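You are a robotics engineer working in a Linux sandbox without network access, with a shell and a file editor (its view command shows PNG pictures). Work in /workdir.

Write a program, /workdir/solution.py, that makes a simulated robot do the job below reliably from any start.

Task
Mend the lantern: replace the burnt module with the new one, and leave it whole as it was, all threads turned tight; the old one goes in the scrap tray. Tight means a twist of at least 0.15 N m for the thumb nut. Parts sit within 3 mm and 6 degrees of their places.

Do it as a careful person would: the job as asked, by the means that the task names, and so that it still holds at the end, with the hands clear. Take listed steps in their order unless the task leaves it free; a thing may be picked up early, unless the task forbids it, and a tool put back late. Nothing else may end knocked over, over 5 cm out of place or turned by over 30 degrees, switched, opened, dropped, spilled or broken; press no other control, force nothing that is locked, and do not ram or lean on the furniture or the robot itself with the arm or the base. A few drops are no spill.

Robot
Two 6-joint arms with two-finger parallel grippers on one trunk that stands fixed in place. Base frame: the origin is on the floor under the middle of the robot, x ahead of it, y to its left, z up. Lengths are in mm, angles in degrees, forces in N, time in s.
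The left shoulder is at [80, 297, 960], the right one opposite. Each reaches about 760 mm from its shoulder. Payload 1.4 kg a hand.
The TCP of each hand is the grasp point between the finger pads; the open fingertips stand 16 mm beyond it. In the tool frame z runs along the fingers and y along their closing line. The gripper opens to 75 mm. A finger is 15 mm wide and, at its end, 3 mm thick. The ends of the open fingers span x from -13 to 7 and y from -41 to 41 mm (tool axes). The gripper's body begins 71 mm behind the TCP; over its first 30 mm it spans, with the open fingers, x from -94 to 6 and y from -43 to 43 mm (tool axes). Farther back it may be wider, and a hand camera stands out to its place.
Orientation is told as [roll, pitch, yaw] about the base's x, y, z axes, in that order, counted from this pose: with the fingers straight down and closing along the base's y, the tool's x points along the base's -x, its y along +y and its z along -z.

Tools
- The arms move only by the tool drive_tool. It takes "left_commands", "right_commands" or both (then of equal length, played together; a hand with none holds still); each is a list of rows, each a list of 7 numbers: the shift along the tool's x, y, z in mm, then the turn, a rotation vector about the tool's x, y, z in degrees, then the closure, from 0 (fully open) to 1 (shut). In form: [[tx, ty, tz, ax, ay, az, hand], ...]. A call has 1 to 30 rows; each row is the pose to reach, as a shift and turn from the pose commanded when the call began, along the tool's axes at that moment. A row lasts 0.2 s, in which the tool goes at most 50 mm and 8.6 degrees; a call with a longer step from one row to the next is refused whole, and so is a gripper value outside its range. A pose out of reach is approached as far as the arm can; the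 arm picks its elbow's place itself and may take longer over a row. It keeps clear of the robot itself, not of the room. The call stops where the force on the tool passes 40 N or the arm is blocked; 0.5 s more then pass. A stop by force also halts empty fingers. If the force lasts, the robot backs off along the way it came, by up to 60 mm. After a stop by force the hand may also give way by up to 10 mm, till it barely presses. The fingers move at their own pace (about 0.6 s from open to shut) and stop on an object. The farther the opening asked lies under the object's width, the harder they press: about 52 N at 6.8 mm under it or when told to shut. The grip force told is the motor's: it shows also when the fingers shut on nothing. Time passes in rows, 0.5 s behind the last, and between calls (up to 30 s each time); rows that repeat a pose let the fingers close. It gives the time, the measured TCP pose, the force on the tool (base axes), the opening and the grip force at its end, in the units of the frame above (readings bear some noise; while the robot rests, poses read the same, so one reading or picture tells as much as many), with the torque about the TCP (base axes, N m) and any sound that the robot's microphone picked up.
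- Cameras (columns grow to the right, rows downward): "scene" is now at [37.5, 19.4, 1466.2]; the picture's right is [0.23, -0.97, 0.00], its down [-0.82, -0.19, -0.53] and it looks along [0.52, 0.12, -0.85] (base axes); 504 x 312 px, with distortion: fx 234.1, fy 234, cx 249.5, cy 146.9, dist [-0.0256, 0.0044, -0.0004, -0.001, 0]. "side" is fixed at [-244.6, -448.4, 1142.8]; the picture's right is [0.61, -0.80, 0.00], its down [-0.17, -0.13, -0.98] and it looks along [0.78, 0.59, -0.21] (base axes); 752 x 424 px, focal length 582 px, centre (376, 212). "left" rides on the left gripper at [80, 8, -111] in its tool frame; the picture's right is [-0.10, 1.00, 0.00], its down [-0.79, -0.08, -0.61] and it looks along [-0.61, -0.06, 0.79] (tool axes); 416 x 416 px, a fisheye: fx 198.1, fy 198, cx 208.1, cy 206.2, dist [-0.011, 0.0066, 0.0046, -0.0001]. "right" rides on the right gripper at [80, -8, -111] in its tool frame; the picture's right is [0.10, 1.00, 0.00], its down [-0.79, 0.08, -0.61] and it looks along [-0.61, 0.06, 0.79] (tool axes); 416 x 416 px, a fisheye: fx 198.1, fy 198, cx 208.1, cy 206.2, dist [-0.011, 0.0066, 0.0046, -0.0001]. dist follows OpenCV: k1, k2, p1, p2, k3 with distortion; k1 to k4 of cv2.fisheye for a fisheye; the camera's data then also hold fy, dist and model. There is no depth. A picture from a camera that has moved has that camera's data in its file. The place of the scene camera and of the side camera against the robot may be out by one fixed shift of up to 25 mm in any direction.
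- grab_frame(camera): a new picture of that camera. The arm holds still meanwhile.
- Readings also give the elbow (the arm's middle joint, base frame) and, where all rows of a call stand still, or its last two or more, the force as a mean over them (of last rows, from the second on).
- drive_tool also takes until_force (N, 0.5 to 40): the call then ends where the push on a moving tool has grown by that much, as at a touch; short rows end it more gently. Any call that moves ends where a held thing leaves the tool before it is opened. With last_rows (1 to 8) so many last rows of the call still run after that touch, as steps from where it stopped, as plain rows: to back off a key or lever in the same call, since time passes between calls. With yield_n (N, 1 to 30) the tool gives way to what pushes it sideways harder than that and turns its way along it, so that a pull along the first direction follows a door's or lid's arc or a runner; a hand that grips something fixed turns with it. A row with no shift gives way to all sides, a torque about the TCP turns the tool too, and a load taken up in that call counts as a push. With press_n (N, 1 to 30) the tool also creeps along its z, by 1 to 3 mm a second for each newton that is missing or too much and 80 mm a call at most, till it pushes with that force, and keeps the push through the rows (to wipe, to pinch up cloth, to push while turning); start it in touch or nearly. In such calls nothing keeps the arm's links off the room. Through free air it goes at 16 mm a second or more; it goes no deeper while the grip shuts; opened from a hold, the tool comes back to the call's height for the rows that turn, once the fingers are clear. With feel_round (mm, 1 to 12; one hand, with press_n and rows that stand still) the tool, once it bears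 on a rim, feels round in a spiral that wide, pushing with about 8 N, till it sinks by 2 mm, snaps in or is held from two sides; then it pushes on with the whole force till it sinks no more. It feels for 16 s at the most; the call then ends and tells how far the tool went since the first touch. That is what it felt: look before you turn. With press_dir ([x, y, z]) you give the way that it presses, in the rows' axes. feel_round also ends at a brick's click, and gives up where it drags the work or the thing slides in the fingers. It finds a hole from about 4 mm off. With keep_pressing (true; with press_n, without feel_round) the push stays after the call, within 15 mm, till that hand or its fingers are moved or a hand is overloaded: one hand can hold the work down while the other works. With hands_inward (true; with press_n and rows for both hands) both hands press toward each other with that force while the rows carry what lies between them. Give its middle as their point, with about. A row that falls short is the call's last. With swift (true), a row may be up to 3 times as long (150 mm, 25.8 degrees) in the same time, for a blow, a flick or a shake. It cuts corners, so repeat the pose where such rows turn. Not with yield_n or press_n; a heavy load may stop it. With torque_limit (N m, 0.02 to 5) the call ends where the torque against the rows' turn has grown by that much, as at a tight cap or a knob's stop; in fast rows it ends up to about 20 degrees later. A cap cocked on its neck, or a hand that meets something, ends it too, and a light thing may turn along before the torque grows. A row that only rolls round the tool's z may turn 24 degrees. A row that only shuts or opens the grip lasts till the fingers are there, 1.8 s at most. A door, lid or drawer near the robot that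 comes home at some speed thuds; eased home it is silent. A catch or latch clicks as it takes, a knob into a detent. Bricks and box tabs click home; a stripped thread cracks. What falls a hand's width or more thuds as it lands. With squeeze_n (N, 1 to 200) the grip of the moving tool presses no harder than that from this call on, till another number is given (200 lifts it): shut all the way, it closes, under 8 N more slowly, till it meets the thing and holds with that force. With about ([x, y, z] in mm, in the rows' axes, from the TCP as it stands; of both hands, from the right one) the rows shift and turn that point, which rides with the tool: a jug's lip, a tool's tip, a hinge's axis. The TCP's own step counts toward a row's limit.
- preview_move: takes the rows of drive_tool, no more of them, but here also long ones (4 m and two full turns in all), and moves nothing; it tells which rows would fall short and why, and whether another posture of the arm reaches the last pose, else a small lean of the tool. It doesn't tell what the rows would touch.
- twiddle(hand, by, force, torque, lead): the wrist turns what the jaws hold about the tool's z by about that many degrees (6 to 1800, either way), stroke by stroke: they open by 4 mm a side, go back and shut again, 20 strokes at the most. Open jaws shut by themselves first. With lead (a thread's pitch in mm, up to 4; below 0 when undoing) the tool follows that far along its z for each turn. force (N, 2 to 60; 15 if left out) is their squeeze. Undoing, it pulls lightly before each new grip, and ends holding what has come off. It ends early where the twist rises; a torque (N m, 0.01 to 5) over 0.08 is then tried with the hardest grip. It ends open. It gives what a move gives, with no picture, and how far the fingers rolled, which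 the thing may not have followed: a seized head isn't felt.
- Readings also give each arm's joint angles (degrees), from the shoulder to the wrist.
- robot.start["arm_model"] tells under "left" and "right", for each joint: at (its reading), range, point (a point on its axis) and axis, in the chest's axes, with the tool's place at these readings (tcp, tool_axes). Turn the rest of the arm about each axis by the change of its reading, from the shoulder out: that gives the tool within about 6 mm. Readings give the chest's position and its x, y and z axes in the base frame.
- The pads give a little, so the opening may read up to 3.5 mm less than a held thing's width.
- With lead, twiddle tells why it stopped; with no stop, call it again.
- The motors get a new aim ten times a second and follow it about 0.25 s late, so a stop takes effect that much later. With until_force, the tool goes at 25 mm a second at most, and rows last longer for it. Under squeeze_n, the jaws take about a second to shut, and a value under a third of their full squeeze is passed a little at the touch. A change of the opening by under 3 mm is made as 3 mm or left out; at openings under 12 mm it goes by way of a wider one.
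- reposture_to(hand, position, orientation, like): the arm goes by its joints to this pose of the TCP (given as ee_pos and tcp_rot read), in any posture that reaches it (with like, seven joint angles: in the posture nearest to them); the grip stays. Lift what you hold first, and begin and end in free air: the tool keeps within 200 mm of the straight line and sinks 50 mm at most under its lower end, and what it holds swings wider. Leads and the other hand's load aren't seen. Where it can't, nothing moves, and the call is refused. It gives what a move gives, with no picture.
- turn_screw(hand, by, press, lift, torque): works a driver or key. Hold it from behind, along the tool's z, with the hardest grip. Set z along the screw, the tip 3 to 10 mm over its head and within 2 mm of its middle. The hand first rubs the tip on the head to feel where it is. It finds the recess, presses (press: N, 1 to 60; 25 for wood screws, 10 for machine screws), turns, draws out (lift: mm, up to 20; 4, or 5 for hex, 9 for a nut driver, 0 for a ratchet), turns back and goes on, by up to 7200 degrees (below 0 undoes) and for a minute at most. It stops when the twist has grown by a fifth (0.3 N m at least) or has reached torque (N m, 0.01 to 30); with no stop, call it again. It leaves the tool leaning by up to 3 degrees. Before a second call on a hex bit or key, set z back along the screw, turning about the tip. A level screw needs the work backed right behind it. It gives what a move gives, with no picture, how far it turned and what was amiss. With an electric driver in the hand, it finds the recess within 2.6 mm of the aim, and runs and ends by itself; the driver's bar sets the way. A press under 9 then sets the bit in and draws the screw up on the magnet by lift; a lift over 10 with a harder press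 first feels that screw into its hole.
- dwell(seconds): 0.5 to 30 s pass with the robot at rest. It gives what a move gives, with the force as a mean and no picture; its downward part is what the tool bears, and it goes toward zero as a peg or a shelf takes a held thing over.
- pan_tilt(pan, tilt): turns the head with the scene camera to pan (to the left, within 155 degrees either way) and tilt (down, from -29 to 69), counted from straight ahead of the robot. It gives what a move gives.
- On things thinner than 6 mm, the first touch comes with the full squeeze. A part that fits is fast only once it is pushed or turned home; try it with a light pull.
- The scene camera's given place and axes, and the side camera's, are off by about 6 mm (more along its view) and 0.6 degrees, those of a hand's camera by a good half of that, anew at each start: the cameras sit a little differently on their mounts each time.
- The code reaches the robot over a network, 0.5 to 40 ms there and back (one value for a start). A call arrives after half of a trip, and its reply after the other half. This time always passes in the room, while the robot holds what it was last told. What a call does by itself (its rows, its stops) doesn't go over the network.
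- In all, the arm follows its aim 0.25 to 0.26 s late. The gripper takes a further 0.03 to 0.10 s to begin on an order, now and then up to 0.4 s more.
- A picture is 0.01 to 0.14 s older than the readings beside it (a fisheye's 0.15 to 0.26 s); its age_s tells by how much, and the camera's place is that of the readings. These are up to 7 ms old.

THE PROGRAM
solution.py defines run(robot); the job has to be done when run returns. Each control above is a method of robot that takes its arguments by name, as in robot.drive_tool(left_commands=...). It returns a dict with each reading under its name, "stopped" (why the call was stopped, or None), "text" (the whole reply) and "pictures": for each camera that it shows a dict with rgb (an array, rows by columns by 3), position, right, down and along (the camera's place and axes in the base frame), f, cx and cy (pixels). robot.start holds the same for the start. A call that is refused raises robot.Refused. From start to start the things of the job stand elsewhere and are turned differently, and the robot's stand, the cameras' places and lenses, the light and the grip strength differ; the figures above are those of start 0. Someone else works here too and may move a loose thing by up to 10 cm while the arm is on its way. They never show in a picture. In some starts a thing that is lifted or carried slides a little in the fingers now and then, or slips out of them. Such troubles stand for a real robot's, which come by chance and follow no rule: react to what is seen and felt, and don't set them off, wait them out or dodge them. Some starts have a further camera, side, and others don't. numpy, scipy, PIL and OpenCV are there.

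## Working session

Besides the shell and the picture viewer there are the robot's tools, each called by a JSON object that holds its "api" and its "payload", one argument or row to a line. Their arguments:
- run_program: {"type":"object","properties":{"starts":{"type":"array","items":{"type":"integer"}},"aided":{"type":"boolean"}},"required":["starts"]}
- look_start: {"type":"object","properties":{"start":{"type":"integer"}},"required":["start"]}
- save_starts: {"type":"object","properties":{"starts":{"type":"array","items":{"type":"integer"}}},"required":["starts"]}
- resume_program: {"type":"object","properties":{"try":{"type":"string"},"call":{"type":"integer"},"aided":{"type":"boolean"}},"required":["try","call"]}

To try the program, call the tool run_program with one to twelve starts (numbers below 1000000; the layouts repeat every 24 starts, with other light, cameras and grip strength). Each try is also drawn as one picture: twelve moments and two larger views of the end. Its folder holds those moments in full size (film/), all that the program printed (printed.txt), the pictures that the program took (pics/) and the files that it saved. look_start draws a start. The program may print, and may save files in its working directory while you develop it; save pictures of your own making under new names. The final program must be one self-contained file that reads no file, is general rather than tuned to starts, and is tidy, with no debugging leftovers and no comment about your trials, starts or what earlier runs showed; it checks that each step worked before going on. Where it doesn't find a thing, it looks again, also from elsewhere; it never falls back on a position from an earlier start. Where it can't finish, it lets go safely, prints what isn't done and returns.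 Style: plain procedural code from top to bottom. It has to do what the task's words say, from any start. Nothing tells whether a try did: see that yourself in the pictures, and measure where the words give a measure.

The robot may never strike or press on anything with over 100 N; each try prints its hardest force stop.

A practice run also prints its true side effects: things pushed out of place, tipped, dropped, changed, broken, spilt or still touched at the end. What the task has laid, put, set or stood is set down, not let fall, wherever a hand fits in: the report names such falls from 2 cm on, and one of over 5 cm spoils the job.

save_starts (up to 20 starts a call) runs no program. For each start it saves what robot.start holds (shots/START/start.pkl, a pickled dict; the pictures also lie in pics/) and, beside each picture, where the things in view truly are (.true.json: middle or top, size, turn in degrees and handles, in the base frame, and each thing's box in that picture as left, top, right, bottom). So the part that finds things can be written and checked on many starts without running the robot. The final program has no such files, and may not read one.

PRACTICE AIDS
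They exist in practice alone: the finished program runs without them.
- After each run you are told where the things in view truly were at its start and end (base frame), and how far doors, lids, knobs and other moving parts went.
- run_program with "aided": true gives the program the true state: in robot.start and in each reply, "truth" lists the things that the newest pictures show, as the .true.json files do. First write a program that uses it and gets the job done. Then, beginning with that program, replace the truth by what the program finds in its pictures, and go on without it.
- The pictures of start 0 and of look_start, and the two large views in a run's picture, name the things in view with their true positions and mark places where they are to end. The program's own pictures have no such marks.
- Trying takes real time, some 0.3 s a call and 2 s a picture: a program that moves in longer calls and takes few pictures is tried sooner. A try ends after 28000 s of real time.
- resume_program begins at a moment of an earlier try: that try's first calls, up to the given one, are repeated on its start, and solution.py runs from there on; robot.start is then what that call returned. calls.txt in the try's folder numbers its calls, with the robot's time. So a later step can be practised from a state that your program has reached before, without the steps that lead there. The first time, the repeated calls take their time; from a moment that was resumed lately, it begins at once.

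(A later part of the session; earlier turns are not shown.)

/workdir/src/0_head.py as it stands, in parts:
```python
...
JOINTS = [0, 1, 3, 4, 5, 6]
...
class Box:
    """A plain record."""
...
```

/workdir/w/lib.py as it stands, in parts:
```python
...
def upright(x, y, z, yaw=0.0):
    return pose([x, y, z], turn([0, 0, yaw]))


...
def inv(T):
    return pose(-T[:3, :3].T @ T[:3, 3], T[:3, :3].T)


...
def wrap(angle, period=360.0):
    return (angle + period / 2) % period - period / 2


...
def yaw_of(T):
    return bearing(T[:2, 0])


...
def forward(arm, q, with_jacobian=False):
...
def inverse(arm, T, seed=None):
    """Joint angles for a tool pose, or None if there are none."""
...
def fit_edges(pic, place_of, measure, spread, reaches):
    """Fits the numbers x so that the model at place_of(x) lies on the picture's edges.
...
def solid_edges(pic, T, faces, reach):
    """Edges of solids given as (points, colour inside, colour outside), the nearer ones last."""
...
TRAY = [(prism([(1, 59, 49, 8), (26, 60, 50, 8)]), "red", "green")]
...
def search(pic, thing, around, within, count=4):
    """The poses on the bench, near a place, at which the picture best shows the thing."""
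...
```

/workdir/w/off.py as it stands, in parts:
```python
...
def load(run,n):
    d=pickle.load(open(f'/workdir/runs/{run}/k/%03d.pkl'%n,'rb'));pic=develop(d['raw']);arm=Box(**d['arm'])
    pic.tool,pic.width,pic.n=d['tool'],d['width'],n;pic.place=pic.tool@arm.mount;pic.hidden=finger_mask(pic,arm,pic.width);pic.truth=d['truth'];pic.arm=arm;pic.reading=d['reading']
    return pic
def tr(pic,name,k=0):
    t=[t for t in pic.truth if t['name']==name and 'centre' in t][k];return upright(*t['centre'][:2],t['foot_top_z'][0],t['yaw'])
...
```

```bash
cd /workdir; cat src/g_nuts.py src/h_main.py; cat w/dev.py w/mf.sh w/final.sh w/st.sh w/sub.py
```

```text
# ---------------------------------------------------------------- the thumb nuts
# A roll is the tool's turn from the middle of the wrist's range; a growing roll undoes a nut.

def nut_grip(job, nut, roll, lift=0.0):
    place = put(job.lantern.pose @ nut.seat, [0, 0, nut.grip + lift])
    return tool_pose(place, outward(job.worker, place) + roll)


def straddle(job, nut, roll):
    """Brings the open fingers down round a nut on its rod."""
    arm = job.worker
    if not job.holding:
        rest(job, job.helper)
    for _ in range(4):
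        travel(job, arm, nut_grip(job, nut, roll, 35), nut.wide)
        if in_sight(job, arm, job.lantern, 5):
            if reach_for(job, arm, job.lantern, inv(job.lantern.pose) @ nut_grip(job, nut, roll), 20):
                return
            rise(job, arm, 20)
    raise Trouble("a thumb nut could not be reached")


def swing(job, nut, start, end, width, pace=20.0):
    """Sets the fingers and then rolls the wrist about the nut, by pace degrees a row."""
    count, rate = int(abs(end - start) / pace) + 1, (width < nut.across) * PITCH / 360
    rolls = [start] * 3 + list(np.linspace(start, end, count + 1)[1:]) + [end]
    path = [nut_grip(job, nut, roll, rate * (roll - start)) for roll in rolls]
    follow(job, job.worker, path, width, swift=pace > 8)


def turn_nut(job, nut, start, end, squeeze=SQUEEZE, pace=20.0):
    """One stroke with the fingers shut on the nut; it counts if they still hold the nut at its end."""
    swing(job, nut, start, end, nut.across - squeeze, pace)
    if abs(opening(job, job.worker) - nut.across) < 4:
        nut.undone += (roll_of(job.worker, true_pose(job, job.worker)) - start) / 360
    nut.seat[2, 3] = np.clip(THREAD_FOOT + PITCH * nut.undone, THREAD_FOOT, THREAD_TOP)
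    dress_lantern(job)
    nowrel(job)  #dbg


def swing_back(job, nut, roll):
    """Opens and rolls back for the next stroke; returns how far the lantern has turned meanwhile."""
    arm, before = job.worker, yaw_of(job.lantern.pose)
    start = roll_of(arm, true_pose(job, arm))
    gripping = opening(job, arm) > nut.across - 4
    if gripping:
        swing(job, nut, start, roll, nut.wide)
    if not (gripping and sight(job, arm, job.lantern, stray=2) and miss_of(job, arm, nut_grip(job, nut, roll)) < 7):
        rise(job, arm, 35)
        straddle(job, nut, roll)
    return wrap(yaw_of(job.lantern.pose) - before)


def hold_lantern(job):
    """The helper grips the nearer end of the hood, so that the lantern cannot turn along with a nut."""
    arm, lantern = job.helper, job.lantern
    known = lantern.pose
    for stage, go in enumerate((travel, move)):
        go(job, arm, holding_path(arm, lantern.pose)[stage], FULL_OPENING)
        if not spot(job, arm, lantern, 3):
            raise Trouble("the lantern is out of sight")
    job.holding = move(job, arm, holding_path(arm, lantern.pose)[-1], step=15)
    set_grip(job, arm, lantern.across - 7)
    lantern.pose, lantern.seen_by = known, None
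    if not job.holding or abs(opening(job, arm) - lantern.across) > 4:
        raise Trouble("the lantern could not be held")


def release_lantern(job):
    arm = job.helper
    set_grip(job, arm, FULL_OPENING)
    hand = true_pose(job, arm)
    move(job, arm, pose(-70 * hand[:3, 2] * [1, 1, 0.2]) @ hand, step=15)
    job.holding = False
    rest(job, arm)


def nearness(job, nut, T):
    """1 for the nut at the helper's end of a lantern at T, else -1."""
    return np.sign(nut.seat[0, 3] * holding_grip(job.helper, T)[0, 3])


def steady(job, nut):
    """Has the helper hold the lantern with this nut at the far end; returns the rolls that keep the hands apart."""
    goal = job.work_place @ upright(0, 0, 0, 180 * (nearness(job, nut, job.work_place) > 0))
    if not (near(job.lantern.pose, goal, 40, 15) and can_hold(job, job.lantern.pose, 10)):
        carry_lantern(job, lambda job: goal)
    place = put(job.lantern.pose, nut.seat[:3, 3])
    to_helper = wrap(bearing(job.lantern.pose[:3, 3] - place) - outward(job.worker, place))
    middle = to_helper - 103 * np.sign(to_helper)
    travel(job, job.worker, nut_grip(job, nut, middle, 50), nut.wide)
    hold_lantern(job)
    return middle - HELD_SWING, middle + HELD_SWING


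def part_hands(job, nut):
    set_grip(job, job.worker, nut.wide)
    rise(job, job.worker, 40)
    release_lantern(job)


def loosen(job, nut):
    """Undoes a nut that is too stiff to turn without the lantern turning along."""
    low, high = steady(job, nut)
    straddle(job, nut, low)
    for _ in range(4):
        turn_nut(job, nut, low, high, 12, 8.0)
        swing_back(job, nut, low)
    part_hands(job, nut)


def twist_at(job, nut, roll):
    """Rolls the wrist to there, and reads the torque against doing the nut up."""
    follow(job, job.worker, [nut_grip(job, nut, roll)] * 3)
    return job.reading[job.worker.side + "_wrist_torque"][2]


def tighten(job, nut):
    """Turns a nut step by step, in small steps once it bears, till the twist is well over the one asked for."""
    arm = job.worker
    low, high = steady(job, nut)
    straddle(job, nut, high)
    idle, twist = np.mean([twist_at(job, nut, high - step) for step in (4, 8, 12, 16)]), 0.0
    for _ in range(36):
        roll = roll_of(arm, true_pose(job, arm))
        set_grip(job, arm, nut.across - 12)
        while roll > low + 2 and opening(job, arm) > nut.across - 4 and miss_of(job, arm, nut_grip(job, nut, roll)) < 6:
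            roll = max(roll - (16 if twist < BEARING_TWIST else 4), low)
            twist = twist_at(job, nut, roll) - idle
            say('TW', twist)  #dbg
            if twist > TIGHT_TWIST:
                nut.tight = True
                nowrel(job)  #dbg
                return part_hands(job, nut)
        nowrel(job)  #dbg
        swing_back(job, nut, high)
    raise Trouble("a thumb nut did not come tight")


def height_over_lantern(job, arm):
    """The TCP's height in the lantern's frame, even if the lantern is tipped or lifted."""
    pic = look(job, arm)
    start = inv(pic.place) @ job.lantern.pose
    fit = fit_edges(pic, lambda x: start @ pose(x[:3], turn(x[3:])),
                    lambda T, reach: solid_edges(pic, T, BASE + placed(HOOD, job.hood.seat), reach),
                    np.diag([5, 5, 8, 3, 4, 3]) ** 2.0, (14, 9, 6, 4, 2.5))
    say('  FREE?', fit.x, fit.support, inv(arm.mount @ fit.T)[2, 3])  #dbg
    return inv(arm.mount @ fit.T)[2, 3] if fit.support > job.lantern.enough else 0


def unscrew(job, nut):
    """Spins a loosened nut off its rod, and makes sure that the lantern stays behind."""
    arm = job.worker
    straddle(job, nut, -SWING)
    turn_nut(job, nut, -SWING, 30 - SWING, pace=8.0)
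    nut.tight = False
    if swing_back(job, nut, -SWING) > 15:
        rise(job, arm, 35)
        loosen(job, nut)
        straddle(job, nut, -SWING)
    for _ in range(22):
        turn_nut(job, nut, -SWING, SWING)
        if nut.undone > THREAD_TURNS + 0.3 and close_on(job, arm, nut, job.lantern.pose @ nut.seat):
            rise(job, arm, 13, 3)
            if height_over_lantern(job, arm) > THREAD_TOP + nut.grip + 6:
                nut.undone = THREAD_TURNS
                return lift(job, arm, OVER_RODS)
            move(job, arm, nut_grip(job, nut, SWING), step=3)
            leave_fitted(job)
        swing_back(job, nut, -SWING)
    raise Trouble("a thumb nut did not come off")


def screw_on(job, nut):
    """Sets a nut on its rod and spins it down till it almost bears on the hood."""
    arm = job.worker
    if nut.fitted:
        straddle(job, nut, SWING)
    else:
        fetch(job, nut)
        put_in(job, [tool_yaw(inv(job.lantern.pose) @ nut_grip(job, nut, SWING)) - tool_yaw(inv(nut.held))])
        arm.load, nut.held, nut.fitted = None, None, True
    for _ in range(12):
        turn_nut(job, nut, SWING, -SWING)
        if swing_back(job, nut, SWING) < -20 or nut.undone < 0.45:
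            break
    rise(job, arm, 35)


# ---------------------------------------------------------------- the job

def bring_near(job):
    """Takes the lantern to where both arms reach it, and shows it to the helper."""
    carry_lantern(job, work_place)
    job.work_place = job.lantern.pose
    inspect(job, job.helper, job.lantern)
    job.lantern.pose, job.lantern.seen_by = job.work_place, None


def put_back(job):
    carry_lantern(job, lambda job: job.home)


def remove(job, part):
    if part.fitted:
        unscrew(job, part) if part in job.nuts else take_out(job, part)
    if job.worker.load:
        park(job, job.worker)


def discard(job):
    if job.burnt.fitted:
        take_out(job, job.burnt, MODULE_LEAN)
    scrap(job)


def in_its_seat(job, arm, part):
    """Whether the hand's camera shows a part at its place in the lantern."""
    pic = look(job, arm)
    start = inv(pic.place) @ job.lantern.pose @ part.seat
    fit = fit_edges(pic, lambda x: start @ pose(x[:3], turn(x[3:])), lambda T, reach: solid_edges(pic, T, part.faces, reach),
                    np.diag([1.5, 1.5, 1.5, 1, 1, 1]) ** 2, (5, 4, 2.5))
    say('  SEAT?', part.name, fit.x, fit.support)  #dbg
    return fit.support > 0.7 * part.enough and np.linalg.norm(fit.x[:3]) < SEATED


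def seek_dropped(job, part):
    """Finds a part that has slipped: back in the lantern, or on the bench."""
    if part is not job.lantern and beside(job.lantern, part.pose[:3, 3]) < 10:
        part.fitted = inspect(job, job.worker, job.lantern) and in_its_seat(job, job.worker, part)
        dress_lantern(job)
    if not part.fitted and not inspect(job, nearer_arm(job, part), part):
        locate(job, part, views(job))


def free_hands(job):
    """Sets down what the hands still hold and lifts them clear; returns the things that have slipped."""
    dropped = []
    for arm in (job.worker, job.helper):
        part = arm.load
        if part:
            place = true_pose(job, arm) @ part.held
            part.pose, part.seen_by = upright(*place[:2, 3], BENCH, yaw_of(place)), None
        if part and not holds(job, arm):
            dropped.append(part)
        elif part is job.lantern:
            set_down(job, arm, part.pose)
        elif part:
            rise_to(job, arm, OVER_RODS + part.grip)
            park(job, arm)
        if job.holding and arm is job.helper:
            release_lantern(job)
        elif not arm.resting:
            let_go(job, arm, min(opening(job, arm) + 20, FULL_OPENING))
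            rise_to(job, arm, 170)
    return dropped


def persist(job, step, *arguments):
    """Does a step of the job; after a trouble it takes stock and tries the step again."""
    for tries_left in (3, 2, 1, 0):
        try:
            if tries_left < 3:
                for part in free_hands(job):
                    seek_dropped(job, part)
            return step(job, *arguments)
        except Trouble as trouble:
            print(f"Trouble: {trouble}.")
            troubled(job, trouble)  #dbg
            if not tries_left:
                raise


def mend(job):
    persist(job, survey)
    persist(job, bring_near)
    for part in (*job.nuts, job.hood, job.globe, job.reflector):
        persist(job, remove, part)
    persist(job, discard)
    for part in (job.module, job.reflector, job.globe, job.hood):
        persist(job, refit, part)
    for nut in job.nuts:
        persist(job, screw_on, nut)
    for nut in sorted(job.nuts, key=lambda nut: nearness(job, nut, job.lantern.pose)):
        persist(job, tighten, nut)
    persist(job, put_back)


def left_undone(job):
    undone = [f"the {part.name} is not in its place" for part in (job.module, job.reflector, job.globe, job.hood, *job.nuts)
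              if not part.fitted]
    undone += ["a thumb nut is not tight" for nut in job.nuts if nut.fitted and not nut.tight]
    undone += ["the burnt module is not in the scrap tray"] * (not job.scrapped)
    return undone + ["the lantern is not back where it stood"] * (job.home is not None and not near(job.lantern.pose, job.home, 30))


def begin(robot):
    job = Box(robot=robot, reading=robot.start, head_shift=np.zeros(3), home=None, holding=False, scrapped=False)
    job.worker, job.helper = job.arms = [make_arm(job, side) for side in ("left", "right")]
    make_things(job)
    return job


def run(robot):
    job = begin(robot)
    for stage in (mend, free_hands, lambda job: rest(job, job.worker), lambda job: rest(job, job.helper)):
        try:
            stage(job)
        except (Trouble, robot.Refused) as trouble:
            print(f"Given up: {trouble}.")
    undone = left_undone(job)
    print("Not done: " + "; ".join(undone) + "." if undone else "The lantern is mended.")
# development helpers, appended to the library for experiments
import pickle, time, os
np.set_printoptions(precision=2,suppress=True,linewidth=190)
_LOG=[None,0,0]
def say(*a):
    if _LOG[0] is None: _LOG[0]=open('log.txt','w')
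    print(*[round(float(v),2) if isinstance(v,(float,np.floating)) else v for v in a],file=_LOG[0],flush=True)
def trace(job,arm,rows):
    r=job.reading;h=arm.side;_LOG[1]+=1
    extra=[l for l in r['text'].split('\n') if not l.startswith(('left_','right_','t:','chest','head','left joints','right joints'))]
    T=true_pose(job,arm)
    say('  .',_LOG[1],'t',r['t'],len(rows),h[0],T[:3,3].round(1),round(tool_yaw(T),1),'F',r[h+'_ft_force'],r[h+'_wrist_torque'],'o',r[h+'_opening'],r[h+'_grasp_force'],extra or '')
def keep(job,arm,reply,pic):
    _LOG[1]+=1;_LOG[2]=_LOG[1];job.truth=reply.get('truth',[])
    os.makedirs('k',exist_ok=True);pic.n=_LOG[1]
    pickle.dump(dict(raw=list(reply['pictures'].values())[0],truth=job.truth,reading=_pack(job.reading,{}),arm=arm and vars(_pack(arm,{})),things={t.name+str(i):(t.pose,t.held,t.fitted) for i,t in enumerate(job.things)},place=pic.place,tool=getattr(pic,'tool',None),width=getattr(pic,'width',None)),open('k/%03d.pkl'%_LOG[1],'wb'))
def truth(job,*names):
    for t in job.truth:
        if t['name'] in names and 'centre' in t: say('      TRUE',t['name'],t['centre'],t['yaw'],t['tilt'],t['foot_top_z'])
def _pack(o,memo):
    import types
    if isinstance(o,Box) or isinstance(o,types.SimpleNamespace):
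        if id(o) not in memo:
            memo[id(o)]=n=types.SimpleNamespace() if isinstance(o,Box) else Box()
            vars(n).update({k:_pack(v,memo) for k,v in vars(o).items() if k!='robot'})
        return memo[id(o)]
    return [_pack(v,memo) for v in o] if isinstance(o,list) else {k:v for k,v in o.items() if k!='pictures'} if isinstance(o,dict) else o
def save_state(job,name='state'):
    pickle.dump(vars(_pack(job,{})),open('%s.pkl'%name,'wb'));say('STATE',name,'after call',_LOG[1])
def load_state(robot,run,name='state'):
    import types
    job=_pack(types.SimpleNamespace(**pickle.load(open(f'/workdir/runs/{run}/{name}.pkl','rb'))),{});job.robot=robot;return job
def now(job,*names):
    job.truth=job.reading.get('truth',[])
    say('      NOW',*['%s %s %s t%s f%s;'%(t['name'][-6:],','.join(str(int(v)) for v in t['centre']),int(t['yaw']),t['tilt'],int(t['foot_top_z'][0])) for t in job.truth if t['name'] in names and 'centre' in t])
def load_pic_state(robot,run,n):
    d=pickle.load(open(f'/workdir/runs/{run}/k/%03d.pkl'%n,'rb'));_LOG[1]=n
    return Box(robot=robot,reading=d['reading'],arm=Box(**d['arm']))
def seen(job,arm,thing,pic,fit):
    if job is not None: say('  SEE',getattr(pic,'n',0),getattr(thing,'name',''),'rms',fit.rms,'sup',int(fit.support),'/',fit.count,'dq',fit.x[:6],'dW',fit.x[6:],'->',(thing.pose@upright(fit.x[6],fit.x[7],0,fit.x[8]))[:2,3].round(1),round(yaw_of(thing.pose)+fit.x[8],1))
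def seen_held(job,arm,part,pic,fit):
    if job is not None:
        H=arm.mount@fit.T;say('  HELD',getattr(pic,'n',0),part.name,'rms',fit.rms,'sup',int(fit.support),'/',fit.count,'dx',fit.x,'at',H[:3,3].round(1),'tilt',round(180-tilt_of(H),1))
NAMES={'new module':['new module'],'burnt module':['burnt module'],'hood':['lantern hood'],'globe':['lantern globe'],'reflector':['cone reflector'],'thumb nut':['thumb nut'],'lantern':['lantern base']}
def count_call(): _LOG[1]+=1
def nowrel(job):
    T={}
    for t in job.reading.get('truth',[]):
        if 'centre' in t: T.setdefault(t['name'],[]).append(t)
    if 'lantern base' not in T: return
    b=T['lantern base'][0];h=T.get('lantern hood',[b])[0]
    say('   REL base',b['centre'][:2],b['yaw'],b['tilt'],'hood',h['foot_top_z'],h['tilt'],'nuts',[(n['centre'][:2],wrap(n['yaw']-b['yaw']),n['foot_top_z'][0]) for n in T.get('thumb nut',[]) if n['foot_top_z'][0]>800])
def nowall(job): now(job,*sum(NAMES.values(),[]),'scrap tray')
#!/bin/bash
# mf.sh until [resume_run skip] : builds the staged development program
cd /workdir; cat src/0_head.py src/[a-y]_*.py w/dev.py > w/lib.py
CALL=0; [ -n "$2" ] && CALL=$(grep "^STATE s$3 " runs/$2/log.txt | awk '{print $NF}')
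(cat w/lib.py; echo "UNTIL,RESUME,SKIP,CALL=${1:-99},'$2',${3:-0},$CALL"; cat w/full.py) > solution.py; python3 -m py_compile solution.py; echo call $CALL
#!/bin/bash
cd /workdir; cat src/0_head.py src/[a-y]_*.py | grep -v '#dbg$' | sed 's/ raw=raw\["rgb"\],//' > solution.py; python3 -m py_compile solution.py; wc -l solution.py
#!/bin/bash
# st.sh run : one line per start
cd /workdir; for d in $(ls -d runs/$1_start* | sort -t t -k3 -n); do r=${d#runs/}; echo "== $r: $(w/lg.sh $r '^$' 230 | grep "^STEP\|^FAIL\|^DONE\|^TROUBLE\|^CRASH\|^WIGGLE\|left the tool\|short by\|stopped in" | awk '{if($1=="STEP"){if(t!="")printf "%d ",$NF-t; t=$NF; printf "%s:",$2} else if($1=="WIGGLE") printf "w"; else if($1=="."){n=$2;sub(/.*o [0-9.]* [0-9.]* /,"");printf "<%s %s> ",n,substr($0,1,70)} else printf "<%s> ",$0}')"; done
def sub(f,a,b,n=1):
    f='/workdir/src/'+f+'.py';s=open(f).read(); assert s.count(a)>=1,(f,a); assert n==0 or s.count(a)==n,(f,a,s.count(a)); open(f,'w').write(s.replace(a,b))
```

```bash
cd /workdir; cat w/full.py; cat w/lg.sh w/v.py w/off.py; ls runs | tail -30; df -h /workdir | tail -1; nproc
```

```text
import traceback
_persist=persist;_ST=[0];_begin=begin;_run=run;_J=[None]
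def troubled(job,e):
    say("TROUBLE",repr(e),[(f.name,f.lineno) for f in traceback.extract_tb(e.__traceback__)][1:]);nowall(job)
def persist(job,step,*a):
    _ST[0]+=1
    if _ST[0]<=SKIP: return
    if _ST[0]>UNTIL: raise KeyboardInterrupt
    say('STEP',_ST[0],step.__name__,[getattr(x,'name',getattr(x,'__name__','')) for x in a],'t',job.reading.get('t'))
    _persist(job,step,*a);nowall(job);save_state(job,'s%d'%_ST[0])
def begin(robot):
    if RESUME:
        job=load_state(robot,RESUME,'s%d'%SKIP);_LOG[1]=CALL;job.reading=dict(job.reading,**{k:v for k,v in robot.start.items() if k!='pictures'})
    else: job=_begin(robot)
    _J[0]=job;return job
def run(robot):
    try: _run(robot);say('FAIL' if left_undone(_J[0]) else 'DONE',_J[0].reading['t'],left_undone(_J[0]))
    except KeyboardInterrupt: say('UNTIL')
    except Exception as e: say("CRASH",repr(e),[(f.name,f.lineno) for f in traceback.extract_tb(e.__traceback__)][4:]);print('CRASH step',_ST[0],repr(e)[:150])
#!/bin/bash
# lg.sh run [grep -v pattern] : compact log
grep -v "${2:-^$}" /workdir/runs/$1/log.txt | sed 's/\[ */[/g; s/  */ /g; s/, /,/g; s/np.float64//g' | cut -c1-${3:-150}
import sys;sys.path.insert(0,'/workdir/w')
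from off import *
run=sys.argv[1];ims=[]
for n in sys.argv[2:]:
    d=pickle.load(open(f'/workdir/runs/{run}/k/%03d.pkl'%int(n),'rb'));im=np.ascontiguousarray(d['raw']['rgb'][...,::-1])
    if im.shape[0]==416: im=cv2.resize(im[30:330,58:358],None,fx=1.4,fy=1.4,interpolation=cv2.INTER_CUBIC)
    cv2.putText(im,n,(3,14),0,.5,(0,255,255));ims.append(im)
sheet(ims,min(len(ims),3))
import sys;sys.path.insert(0,'/workdir/w')
from lib import *
from scipy.optimize import least_squares
def load(run,n):
    d=pickle.load(open(f'/workdir/runs/{run}/k/%03d.pkl'%n,'rb'));pic=develop(d['raw']);arm=Box(**d['arm'])
    pic.tool,pic.width,pic.n=d['tool'],d['width'],n;pic.place=pic.tool@arm.mount;pic.hidden=finger_mask(pic,arm,pic.width);pic.truth=d['truth'];pic.arm=arm;pic.reading=d['reading']
    return pic
def tr(pic,name,k=0):
    t=[t for t in pic.truth if t['name']==name and 'centre' in t][k];return upright(*t['centre'][:2],t['foot_top_z'][0],t['yaw'])
def fit6(pic,T0,faces,sig=(6,6,3,1,1,3),reaches=(10,6,4,2.5,2.5),mid=60):
    return fit_edges(pic,lambda x:T0@pose([0,0,mid])@pose(x[:3],turn(x[3:]))@pose([0,0,-mid]),lambda T,r:solid_edges(pic,T,faces,r),np.diag(sig)**2.,reaches)
def draw(pic,items,box=(110,70,300,300),sc=3):
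    im=cv2.resize(np.ascontiguousarray(pic.raw[box[1]:box[3],box[0]:box[2],::-1]),None,fx=sc,fy=sc,interpolation=cv2.INTER_CUBIC)
    for T,solid in items:
        px=outline(pic,T,solid)[1] if len(solid)>8 else project(pic,put(T,solid))
        for p in (px-box[:2]+.5)*sc-.5: cv2.circle(im,tuple(np.round(p*8).astype(int)),6,(255,0,255),-1,cv2.LINE_AA,3)
    cv2.putText(im,str(pic.n),(3,14),0,.5,(0,255,255));return im
def sheet(ims,cols,out='/workdir/w/a.png'):
    h,w=max(i.shape[0] for i in ims),max(i.shape[1] for i in ims)
    W=np.zeros((h*((len(ims)+cols-1)//cols),w*cols,3),np.uint8)
    for k,im in enumerate(ims): W[h*(k//cols):h*(k//cols)+im.shape[0],w*(k%cols):w*(k%cols)+im.shape[1]]=im
    cv2.imwrite(out,W)
035_start0
036_start0
037_start0
038_start0
039_start1
039_start16
039_start23
039_start3
039_start5
039_start8
040_start5
041_start5
042_start5
043_start26
043_start28
043_start30
043_start31
043_start32
043_start33
043_start34
043_start35
043_start36
043_start37
043_start40
043_start47
044_start26
044_start33
044_start40
044_start47
045_start0
/dev/vda        252G  3.3G   78G   5% /
2
```

```bash
cd /workdir; w/st.sh 044; grep -n "SEE.*tray\|SEARCH\|MOUNT" runs/044_start40/log.txt | head -60 | cut -c1-220
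```

```text
== 044_start26: 1:40 2:30 3:115 4:103 5:22 6:23 7:21 8:23 9:<TROUBLE Trouble('the new module did not go in') [('refit',1283),('put_in',1262)]> w243 10:27 11:31 12:29 13:91 14:93 15:136 16:140 17:<DONE 1202.5 []> 
== 044_start33: 1:46 2:32 3:112 4:100 5:19 6:22 7:21 8:48 9:<TROUBLE Trouble('the new module did not go in') [('refit',1283),('put_in',1262)]> 215 10:24 11:26 12:w35 13:91 14:126 15:133 16:120 17:<DONE 1205.1 []> 
== 044_start40: 1:88 2:33 3:112 4:101 5:22 6:24 7:20 8:<TROUBLE Trouble('the scrap tray is out of sight') [('discard',1535),('scrap',1297),('in_sight',1093)]> <TROUBLE Trouble("a pose is out of the arm's reach") [('free_hands',1570),('rise_to',1070),('rise',1065),('move',334),('follow',300),('solve',272)]> <TROUBLE Trouble("a pose is out of the arm's reach") [('free_hands',1570),('rise_to',1070),('rise',1065),('move',334),('follow',300),('solve',272)]> <TROUBLE Trouble("a pose is out of the arm's reach") [('free_hands',1570),('rise_to',1070),('rise',1065),('move',334),('follow',300),('solve',272)]> <FAIL 451.6 ['the new module is not in its place','the reflector is not in its place','the globe is not in its place','the hood is not in its place','the thumb nut is not in its place','the thumb nut is not in its place','the burnt> 
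== 044_start47: 1:39 2:35 3:<TROUBLE Trouble('a thumb nut did not come off') [('remove',1527),('unscrew',1492)]> <TROUBLE Trouble('a thumb nut did not come off') [('remove',1527),('unscrew',1492)]> <TROUBLE Trouble('a thumb nut did not come off') [('remove',1527),('unscrew',1492)]> <TROUBLE Trouble('a thumb nut did not come off') [('remove',1527),('unscrew',1492)]> <FAIL 1546.9 ['the new module is not in its place','a thumb nut is not tight','the burnt module is not in the scrap tray','the lantern is not back where it stood']> 
6:  SEARCH lantern [(0.41, array([518., 160.]), 0.05)]
8:  MOUNT left [-3.27  4.08  4.33 -0.01  0.07 -0.  ] 60.13 0.16
9:  SEARCH lantern [(0.42, array([522., 152.]), 0.0)]
11:  SEARCH scrap tray [(0.46, array([578., -23.]), 0.03)]
14:  MOUNT right [ 0.69  1.49 -4.05 -0.03  0.05 -0.02] 58.58 0.15
15:  SEARCH scrap tray [(0.36, array([608., -12.]), 0.03)]
16:  SEE 11 scrap tray rms 0.43 sup 25 / 138 dq [-0.    0.89 -0.08 -1.06 -1.1   0.64] dW [-6.79  6.2   0.39] -> [599.7 -16. ] 70.4
18:  SEARCH scrap tray [(0.47, array([578., -23.]), 0.03)]
20:  MOUNT right [ 0.62  1.45 -4.36  0.    0.06 -0.02] 59.65 0.13
21:  SEARCH scrap tray [(0.37, array([610., -12.]), 0.03)]
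22:  SEE 16 scrap tray rms 0.44 sup 25 / 138 dq [-0.01  0.82 -0.1  -1.   -1.05  0.61] dW [-7.18  6.78  0.89] -> [601.  -16.4] 70.9
24:  SEARCH scrap tray [(0.43, array([570., -39.]), 0.03)]
26:  MOUNT right [ 0.61  1.33 -4.42  0.    0.01 -0.06] 47.97 0.16
27:  SEARCH scrap tray [(0.37, array([611.,  -9.]), 0.03)]
28:  SEE 21 scrap tray rms 0.53 sup 32 / 116 dq [ 0.32 -2.5  -0.48  1.34 -2.66  1.89] dW [ 20.9  -27.75  -1.56] -> [644.4   0.7] 68.4
29:  SEARCH new module [(0.68, array([678., 152.]), 0.09), (0.42, array([762., 293.]), 0.03), (0.35, array([ 754., -107.]), 0.03), (0.28, array([810., 304.]), 0.03), (0.28, array([ 894., -123.]), 0.03)]
32:  MOUNT left [-3.01  4.09  3.82 -0.1   0.01  0.03] 23.72 0.27
33:  SEARCH new module [(0.61, array([687., 149.]), 0.25), (0.24, array([760., 287.]), 0.04)]
40:  MOUNT left [-3.12  4.2   4.59  0.11 -0.07 -0.05] 92.07 0.11
61:  MOUNT right [ 0.66  1.28 -4.51 -0.04 -0.01 -0.04] 84.76 0.1
62:  SEARCH lantern [(0.28, array([432., 176.]), 0.04)]
282:  SEE 222 scrap tray rms 0.7 sup 15 / 179 dq [-1.69  0.07 -0.36 -0.57  0.13 -0.42] dW [-18.22   5.78  14.94] -> [632.3 -14.1] 83.4
284:  SEE 224 scrap tray rms 0.28 sup 42 / 199 dq [ 0.09  0.45  0.58  0.38  0.05 -0.11] dW [ -1.11   4.45 -10.75] -> [627.7 -14.7] 72.6
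286:  SEE 226 scrap tray rms 0.47 sup 0 / 191 dq [-0. -0.  0.  0. -0. -0.] dW [ 0.28 -0.36  0.12] -> [628.2 -14.5] 72.7
287:  SEARCH scrap tray []
```

```bash
cd /workdir; python3 w/v.py 044_start40 11 21 222 224 226 5 2>&1 | tail -3; ls runs/044_start40/k | head -20
```

```text
    d=pickle.load(open(f'/workdir/runs/{run}/k/%03d.pkl'%int(n),'rb'));im=np.ascontiguousarray(d['raw']['rgb'][...,::-1])
                  ~~~~^^^^^^^^^^^^^^^^^^^^^^^^^^^^^^^^^^^^^^^^^^^^^^^
FileNotFoundError: [Errno 2] No such file or directory: '/workdir/runs/044_start40/k/005.pkl'
006.pkl
008.pkl
011.pkl
014.pkl
016.pkl
019.pkl
021.pkl
024.pkl
027.pkl
029.pkl
031.pkl
033.pkl
042.pkl
045.pkl
048.pkl
050.pkl
052.pkl
055.pkl
058.pkl
061.pkl
```

```bash
cd /workdir; python3 w/v.py 044_start40 6 11 21 222 224 226 2>&1 | tail -3
```

```text
(no output)
```

View /workdir/w/a.png

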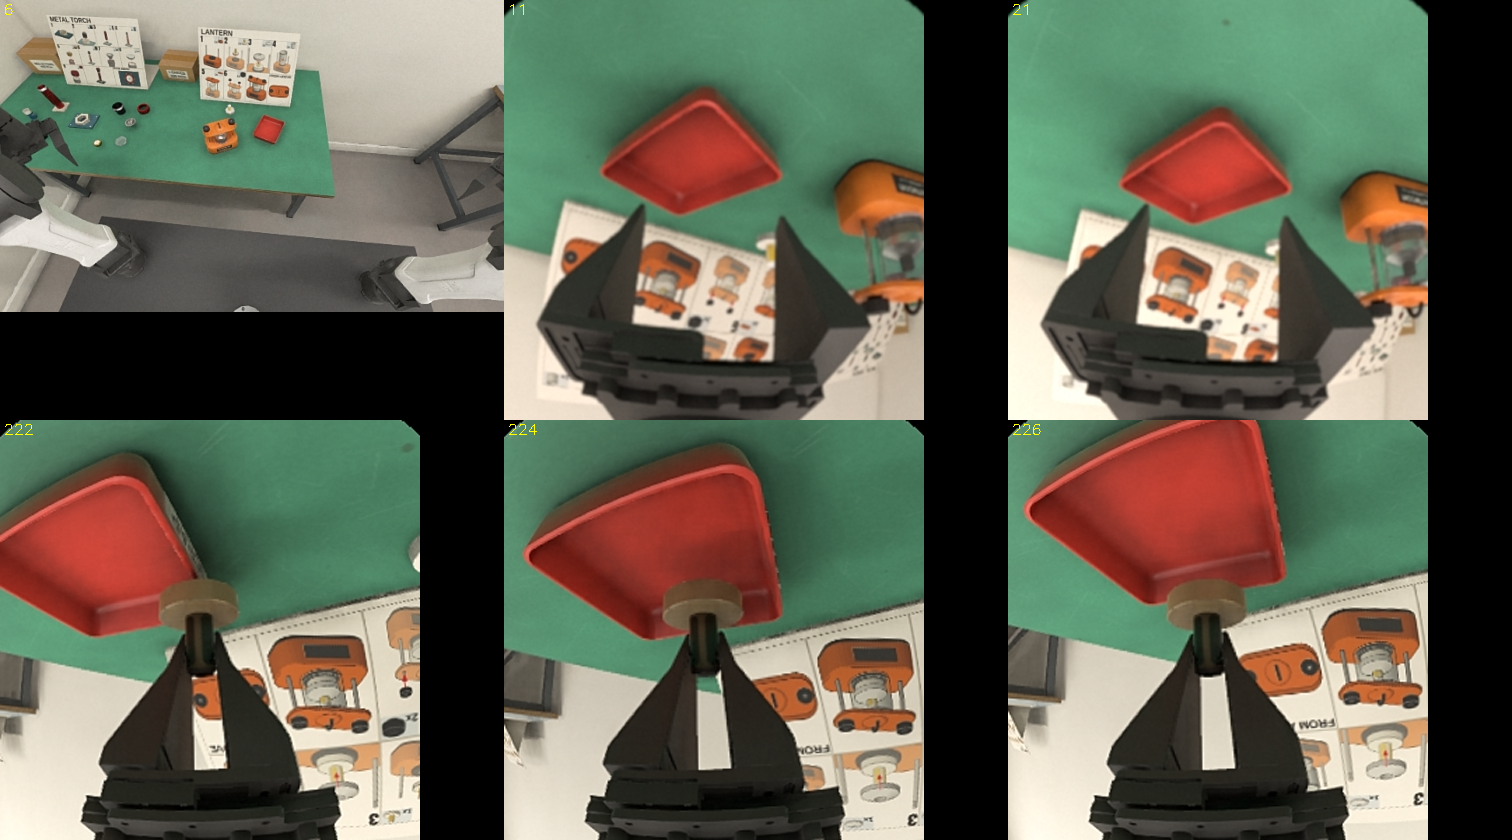

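```bash
cd /workdir; cat > w/t10.py <<'E'
import sys;sys.path.insert(0,'/workdir/w')
from off import *
import json,glob
pic=load('044_start40',11)
print([t for t in pic.truth if t['name']=='scrap tray'])
for f in sorted(glob.glob('shots/*/pics/*scene*.true.json'),key=lambda f:int(f.split('/')[1])):
    d=json.load(open(f)); d=d if isinstance(d,list) else d.get('things',d)
    for t in d:
        if t['name']=='scrap tray': print(f.split('/')[1],t.get('centre'),t.get('size'),t.get('yaw'),end=' | ')
E
python3 w/t10.py
```

```text
[{'name': 'scrap tray', 'top': [599.0, -30.0, 744.0], 'size': [104.0, 84.0], 'yaw': 161.0}, {'name': 'scrap tray', 'centre': [599.0, -30.0, 753.0], 'size': [120.0, 100.0, 26.0], 'yaw': 161.0, 'tilt': 0, 'foot_top_z': [740.0, 766.0]}]
0 None [104.0, 84.0] -176.0 | 0 [544.0, 12.0, 753.0] [120.0, 100.0, 26.0] -176.0 | 1 None [104.0, 84.0] -90.0 | 1 [515.0, -170.0, 753.0] [120.0, 100.0, 26.0] -90.0 | 2 None [104.0, 84.0] 15.0 | 2 [543.0, 27.0, 753.0] [120.0, 100.0, 26.0] 15.0 | 3 None [104.0, 84.0] -39.0 | 3 [294.0, 192.0, 753.0] [120.0, 100.0, 26.0] -39.0 | 4 None [104.0, 84.0] -178.0 | 4 [353.0, -60.0, 753.0] [120.0, 100.0, 26.0] -178.0 | 5 None [104.0, 84.0] -90.0 | 5 [615.0, -170.0, 753.0] [120.0, 100.0, 26.0] -90.0 | 6 None [104.0, 84.0] -90.0 | 6 [515.0, -170.0, 753.0] [120.0, 100.0, 26.0] -90.0 | 7 None [104.0, 84.0] 101.0 | 7 [605.0, 39.0, 753.0] [120.0, 100.0, 26.0] 101.0 | 8 None [104.0, 84.0] -73.0 | 8 [536.0, 43.0, 753.0] [120.0, 100.0, 26.0] -73.0 | 9 None [104.0, 84.0] -90.0 | 9 [565.0, -70.0, 753.0] [120.0, 100.0, 26.0] -90.0 | 10 None [104.0, 84.0] -90.0 | 10 [615.0, -70.0, 753.0] [120.0, 100.0, 26.0] -90.0 | 11 None [104.0, 84.0] -90.0 | 11 [515.0, -170.0, 753.0] [120.0, 100.0, 26.0] -90.0 | 12 None [104.0, 84.0] -179.0 | 12 [600.0,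 -46.0, 753.0] [120.0, 100.0, 26.0] -179.0 | 13 None [104.0, 84.0] -90.0 | 13 [465.0, -70.0, 753.0] [120.0, 100.0, 26.0] -90.0 | 14 None [104.0, 84.0] -90.0 | 14 [615.0, -170.0, 753.0] [120.0, 100.0, 26.0] -90.0 | 15 None [104.0, 84.0] -90.0 | 15 [565.0, -20.0, 753.0] [120.0, 100.0, 26.0] -90.0 | 16 None [104.0, 84.0] 161.0 | 16 [599.0, -30.0, 753.0] [120.0, 100.0, 26.0] 161.0 | 17 None [104.0, 84.0] 149.0 | 17 [618.0, -51.0, 753.0] [120.0, 100.0, 26.0] 149.0 | 18 None [104.0, 84.0] -142.0 | 18 [505.0, 48.0, 753.0] [120.0, 100.0, 26.0] -142.0 | 19 None [104.0, 84.0] 129.0 | 19 [519.0, 91.0, 753.0] [120.0, 100.0, 26.0] 129.0 | 20 None [104.0, 84.0] 164.0 | 20 [539.0, 51.0, 753.0] [120.0, 100.0, 26.0] 164.0 | 21 None [104.0, 84.0] -90.0 | 21 [515.0, -220.0, 753.0] [120.0, 100.0, 26.0] -90.0 | 22 None [104.0, 84.0] 96.0 | 22 [397.0, 40.0, 753.0] [120.0, 100.0, 26.0] 96.0 | 23 None [104.0, 84.0] 90.0 | 23 [404.0, -262.0, 753.0] [120.0, 100.0, 26.0] 90.0 | 
```

```bash
cd /workdir; cat w/t7.py | head -30; grep -h "SEE.*tray" runs/044_start{26,33,47}/log.txt runs/039*/log.txt | sed 's/dq.*dW/dW/' | cut -c1-120
```

```text
import sys;sys.path.insert(0,'w')
from off import *
import lib,tab,time
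lib.say=lambda *a:None
def mkjob(s):
    st=pickle.load(open(f'shots/{s}/start.pkl','rb'));job=begin(Box(start=st));D=tab.things(s)
    for th,n in ((job.lantern,'lantern base'),(job.tray,'scrap tray'),(job.module,'new module')):
        th.pose=upright(*D[n][0]['centre'][:2],BENCH,D[n][0]['yaw'])
    return job,st
  SEE 10 scrap tray rms 0.72 sup 69 / 154 dW [ 1.27 -5.56  6.89] -> [516.4  11.7] 16.9
  SEE 195 scrap tray rms 0.41 sup 120 / 180 dW [-2.96 -6.36  2.1 ] -> [515.4   4.7] 19.0
  SEE 11 scrap tray rms 0.44 sup 55 / 142 dW [-7.55  9.48  0.71] -> [580.4 -63.5] 90.7
  SEE 215 scrap tray rms 0.31 sup 71 / 178 dW [-9.57 13.93 -0.12] -> [566.5 -73.2] 90.6
  SEE 10 scrap tray rms 0.61 sup 110 / 157 dW [-0.58 -4.22 -0.6 ] -> [ 405.9 -260.7] 89.4
  SEE 11 scrap tray rms 0.44 sup 96 / 160 dW [  8.11 -32.91   1.07] -> [ 550.7 -171.8] 91.1
  SEE 210 scrap tray rms 0.32 sup 91 / 187 dW [-1.55  7.65  0.4 ] -> [ 543.  -173.5] 91.5
  SEE 11 scrap tray rms 0.3 sup 64 / 146 dW [-2.87  2.75  0.85] -> [611.2 -22. ] -19.1
  SEE 215 scrap tray rms 0.31 sup 79 / 180 dW [-3.69 -3.52  1.15] -> [606.5 -24.1] -18.0
  SEE 10 scrap tray rms 0.4 sup 145 / 164 dW [ 0.38 -4.68 -0.72] -> [ 408.4 -260.5] 89.3
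  SEE 192 scrap tray rms 0.31 sup 83 / 184 dW [-0.44 -1.28  0.85] -> [ 409.7 -261. ] 90.1
  SEE 10 scrap tray rms 0.26 sup 146 / 160 dW [-2.22 -0.78  0.84] -> [294.9 191.9] 140.8
  SEE 193 scrap tray rms 0.38 sup 89 / 167 dW [-5.08 -2.7   1.65] -> [300.6 190.8] 142.5
  SEE 11 scrap tray rms 0.29 sup 93 / 163 dW [ -2.95 -30.26   2.3 ] -> [ 612.8 -163. ] -87.7
  SEE 217 scrap tray rms 0.26 sup 75 / 163 dW [ 0.21 -1.54  0.18] -> [ 611.3 -163.3] -87.5
  SEE 11 scrap tray rms 0.32 sup 117 / 150 dW [  3.69 -20.74  -3.19] -> [548.5  49.5] 106.8
  SEE 193 scrap tray rms 0.31 sup 116 / 173 dW [-5.25  5.63  0.03] -> [544.7  42.8] 106.8
```

```bash
cd /workdir; cat > w/t10.py <<'E'
import sys;sys.path.insert(0,'/workdir/w')
from off import *
import glob,re
for d in sorted(glob.glob('runs/044*')+glob.glob('runs/039*')):
    run=d[5:]
    for l in open(d+'/log.txt'):
        m=re.match(r'\s+SEE (\d+) scrap tray',l)
        if not m: continue
        try: pic=load(run,int(m.group(1)))
        except Exception as e: continue
        try: T0=tr(pic,'scrap tray')
        except Exception: continue
        cand=search(pic,Box(faces=TRAY,round=False,size=(66,56,26)),T0[:2,3],100,2)
        if not cand: print(run,m.group(1),'no cand');continue
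        T=cand[0][1];out=[]
        for inside in ('red','not_green'):
          for reaches in ((12,7,4,2.5),(20,12,7,7,4,2.5)):
            faces=[(TRAY[0][0],inside,'green')];r=[]
            for qu in (0,90):
                Tq=T@upright(0,0,0,qu)
                q=inverse(pic.arm,pic.tool,np.array(pic.reading[pic.arm.side+'_joint angles'])[JOINTS])
                sp=np.zeros((9,9));sp[:6,:6]=pic.arm.spread[:6,:6]+np.eye(6)*.06;sp[6:,6:]=np.eye(3)*400
                f=fit_edges(pic,lambda x:inv(forward(pic.arm,q+x[:6])@pic.arm.mount)@Tq@upright(x[6],x[7],0,x[8]),lambda T,r:solid_edges(pic,T,faces,r),sp,reaches)
                r.append('%3d(%3d)'%(f.support,wrap(yaw_of(Tq)+f.x[8]-yaw_of(T0),180)))
            out.append(' '.join(r))
        print(run,m.group(1),f.count,' | '.join(out))
E
python3 w/t10.py
```

```text
039_start1 11 155  96(  1)  46(-88) |  96(  1)  97(-89) | 118(  1)  79(-88) | 117(  1)  54( 89)
039_start1 210 201  90(  1)  59(-88) |  91(  1)  58(-88) | 112(  1)  80(-87) | 112(  1)  84(-87)
039_start16 11 145  64(  0)   8(-80) |  64(  0)   9(-82) | 137(  0)  90( 85) | 137(  0)  90( 85)
039_start16 215 193  79(  1)  32(-85) |  79(  1)  74(-88) | 138(  0) 116(-89) | 138(  0) 114(-89)
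039_start23 10 167 144(  0)  49( 89) | 144(  0)  69( 88) | 146(  0)  57( 89) | 147(  0)  73( 89)
039_start23 192 158  83(  0)  44(-88) |  82(  0)  71(-88) | 134(  1)  94(-88) | 134(  2)  86(-88)
039_start3 10 143 147(  0)  57( 89) | 146(  0)  59( 89) | 146(  0)  59( 89) | 147(  0)  58( 89)
039_start3 193 155  89(  1)  40(-87) |  89(  1)  42(-89) | 108(  2)  40(-87) | 107(  2)  66( 89)
039_start5 11 160  93(  2)  99(-87) |  93(  2)  57(-89) | 132(  2)  83(-87) | 133(  2)  79(-87)
039_start5 217 171  75(  2)  36(-86) |  75(  2)  80(-87) | 113(  2)  59(-88) | 113(  2)  85(-87)
039_start8 11 168 115(  0)  20(-74) | 117(  0)  77(-89) | 117(  0)  85(-89) | 117(  0)  81(-89)
039_start8 193 158 118(  0)  85( 87) | 117(  0)  87( 87) | 125(  0)  90( 87) | 124(  0)  91( 87)
044_start26 10 172  83(  2)  21( 74) |  83(  2)  71( 89) | 107(  2)  85(-88) | 107(  2)  84( 89)
044_start26 195 159 120(  3)  20( 75) | 119(  3)  89(-88) | 138(  3)  21( 73) | 138(  3)  93(-86)
044_start33 11 142  55(  0)  43(-89) |  54(  0)  63( 89) |  91(  0)  71(-89) |  91(  0)  51(-89)
044_start33 215 189  70(  0)  44( 89) |  70(  0)  76(-89) | 110(  0)  67(-89) | 111(  0)  86(-89)
044_start40 11 131  24( 89)  53(  0) |  41( 88)  53(  0) |  85( 84) 121(  0) |  85( 84) 121(  0)
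044_start40 16 131  26( 89)  53(  0) |  43( 88)  54(  0) |  84( 84) 119(  0) |  84( 84) 120(  0)
044_start40 21 123  33( 87)  47(  0) |  35( 88)  47(  0) |  80( 84) 111(  0) |  80( 84) 112(  0)
044_start40 222 188  58(  0)  49(-88) |  58(  0)  59(-88) | 135(  1)  68(-89) | 136(  1)  84(-85)
044_start40 224 199  90(  1)  61(-88) |  96(  2)  61(-88) | 148(  1)  72(-88) | 149(  1) 110(-87)
044_start40 226 202  99(  2)  63(-87) |  98(  2)  55(-87) | 150(  1)  62(-87) | 152(  1) 126(-87)
044_start47 10 134 110(  0)  64( 89) | 110(  0)  64( 89) | 112(  0)  42( 89) | 112(  0)  65( 89)
```

```bash
cd /workdir; for r in runs/044* runs/039*; do echo $r; grep -B3 "FREE?" $r/log.txt | grep -v "DROOP\|^--" | sed 's/\[ */[/g; s/  */ /g; s/, /,/g' | awk '/^ \./{z[n++]=$0} /FREE/{print z[n-2] " || " z[n-1] " || " $(NF-1), $NF}' | sed 's/ t [0-9.]* [0-9]* [lr] / /g; s/\] \[[-0-9.,]*\] o/]/g' | cut -c1-170 | head -8; done
```

```text
runs/044_start26
 . 77 [351.4 141.5 883.6] 78.1 F [1.7,-1.8,-0.3] 22.6 59.0  ||  . 78 [349.4 141.2 895.5] 78.0 F [0.0,0.6,-1.2] 22.6 59.2  || 77.15 156.65
 . 128 [390. 233.1 882.6] 94.8 F [2.6,-0.6,0.3] 22.1 57.6  ||  . 129 [388.8 232.4 893.3] 94.7 F [-1.0,-0.4,-1.5] 22.1 58.4  || 92.25 154.11
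runs/044_start33
 . 76 [307.4 67.2 881.6] 63.1 F [0.4,-2.5,0.2] 21.8 33.6  ||  . 77 [305. 67.3 893.5] 63.0 F [-0.2,0.1,-1.8] 21.8 33.7  || 71.16 155.6
 . 127 [329.1 165.7 881.4] 80.2 F [0.5,-1.7,0.5] 21.9 43.8  ||  . 128 [327.4 165.1 893.5] 80.0 F [-1.6,-0.4,-1.9] 21.9 43.3  || 133.3 154.73
runs/044_start40
 . 87 [390.8 107.2 881.5] 76.2 F [2.7,-2.5,0.3] 22.4 45.3  ||  . 88 [389.2 107.2 891.8] 76.0 F [-0.6,0.2,-1.8] 22.4 45.5  || 73.53 152.16
 . 138 [418.3 203.2 881.3] 91.1 F [2.8,-1.7,-0.2] 22.8 45.9  ||  . 139 [417.6 202.4 893.2] 90.8 F [0.5,0.2,-2.2] 22.8 46.4  || 133.37 154.06
runs/044_start47
 . 76 [379.2 -107.5 882.8] 137.1 F [2.6,1.0,0.3] 22.8 51.3  ||  . 77 [378.5 -109. 894.6] 137.0 F [0.5,-1.1,-3.2] 22.8 51.2  || 34.43 145.78
runs/039_start1
 . 74 [343.2 81.4 882.2] 68.8 F [1.6,-2.9,0.4] 21.4 39.4  ||  . 75 [342.2 81.6 894.4] 68.7 F [1.9,-1.3,-2.1] 21.4 39.5  || 90.81 154.0
 . 125 [312.5 173. 882.3] 79.7 F [2.2,-2.5,-0.9] 22.5 49.9  ||  . 126 [311.3 173.2 894.3] 79.6 F [0.0,-0.1,-1.2] 22.5 49.8  || 131.76 154.84
runs/039_start16
 . 77 [378.7 115.7 883.5] 76.1 F [1.7,-2.3,1.3] 22.7 45.9  ||  . 78 [376.5 114.9 894.8] 75.9 F [-0.4,0.0,-2.0] 22.7 45.7  || 82.2 155.51
 . 128 [413.3 206.9 882.5] 91.4 F [1.8,-0.1,0.1] 21.6 30.5  ||  . 129 [411.7 206.2 894.1] 91.3 F [-0.8,-0.2,-1.3] 21.6 30.6  || 107.98 154.81
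runs/039_start23
 . 74 [350.3 -115.2 884.2] 138.5 F [1.8,0.8,0.7] 22.3 51.1  ||  . 75 [350.2 -116. 896.7] 138.5 F [0.4,-0.2,-1.4] 22.3 51.0  || 73.1 155.22
 . 125 [262.6 -74.9 884.7] 154.2 F [0.6,1.7,1.9] 22.3 51.6  ||  . 126 [262.8 -76.2 896.4] 154.2 F [0.3,0.0,-1.8] 22.3 51.4  || 128.6 153.87
runs/039_start3
 . 75 [392.8 255.4 882.8] 98.7 F [2.4,-1.2,0.5] 22.3 48.0  ||  . 76 [391.7 254.5 894. ] 98.5 F [1.6,-0.2,-2.6] 22.3 47.3  || 71.58 154.82
 . 126 [359.2 348.8 883.2] 115.2 F [3.3,0.3,1.3] 22.3 47.6  ||  . 127 [358.8 348.1 895.6] 115.0 F [0.1,-0.7,-1.9] 22.3 47.8  || 130.59 155.44
runs/039_start5
 . 77 [374.2 105.7 882.5] 74.8 F [1.3,-2.5,-0.6] 22.2 33.6  ||  . 78 [372.6 105.7 893.7] 74.8 F [-0.1,0.5,-1.3] 22.2 34.3  || 99.76 153.02
 . 128 [339.3 202.9 883.2] 87.2 F [2.1,-2.3,-0.5] 22.9 39.6  ||  . 129 [337.9 202.3 896.5] 87.1 F [0.2,0.3,-2.4] 22.9 39.8  || 123.8 155.62
runs/039_start8
 . 75 [256.6 53.5 883.2] 54.9 F [1.2,-2.4,1.0] 22.8 58.8  ||  . 76 [255.5 53.5 896.1] 54.8 F [-1.1,1.0,-2.1] 22.8 58.5  || 72.63 156.02
 . 126 [323.4 125.9 883. ] 72.5 F [1.9,-1.2,0.0] 22.8 59.5  ||  . 127 [322.3 126.4 894.7] 72.5 F [0.0,-0.3,-1.4] 22.8 58.9  || 95.33 155.66
```

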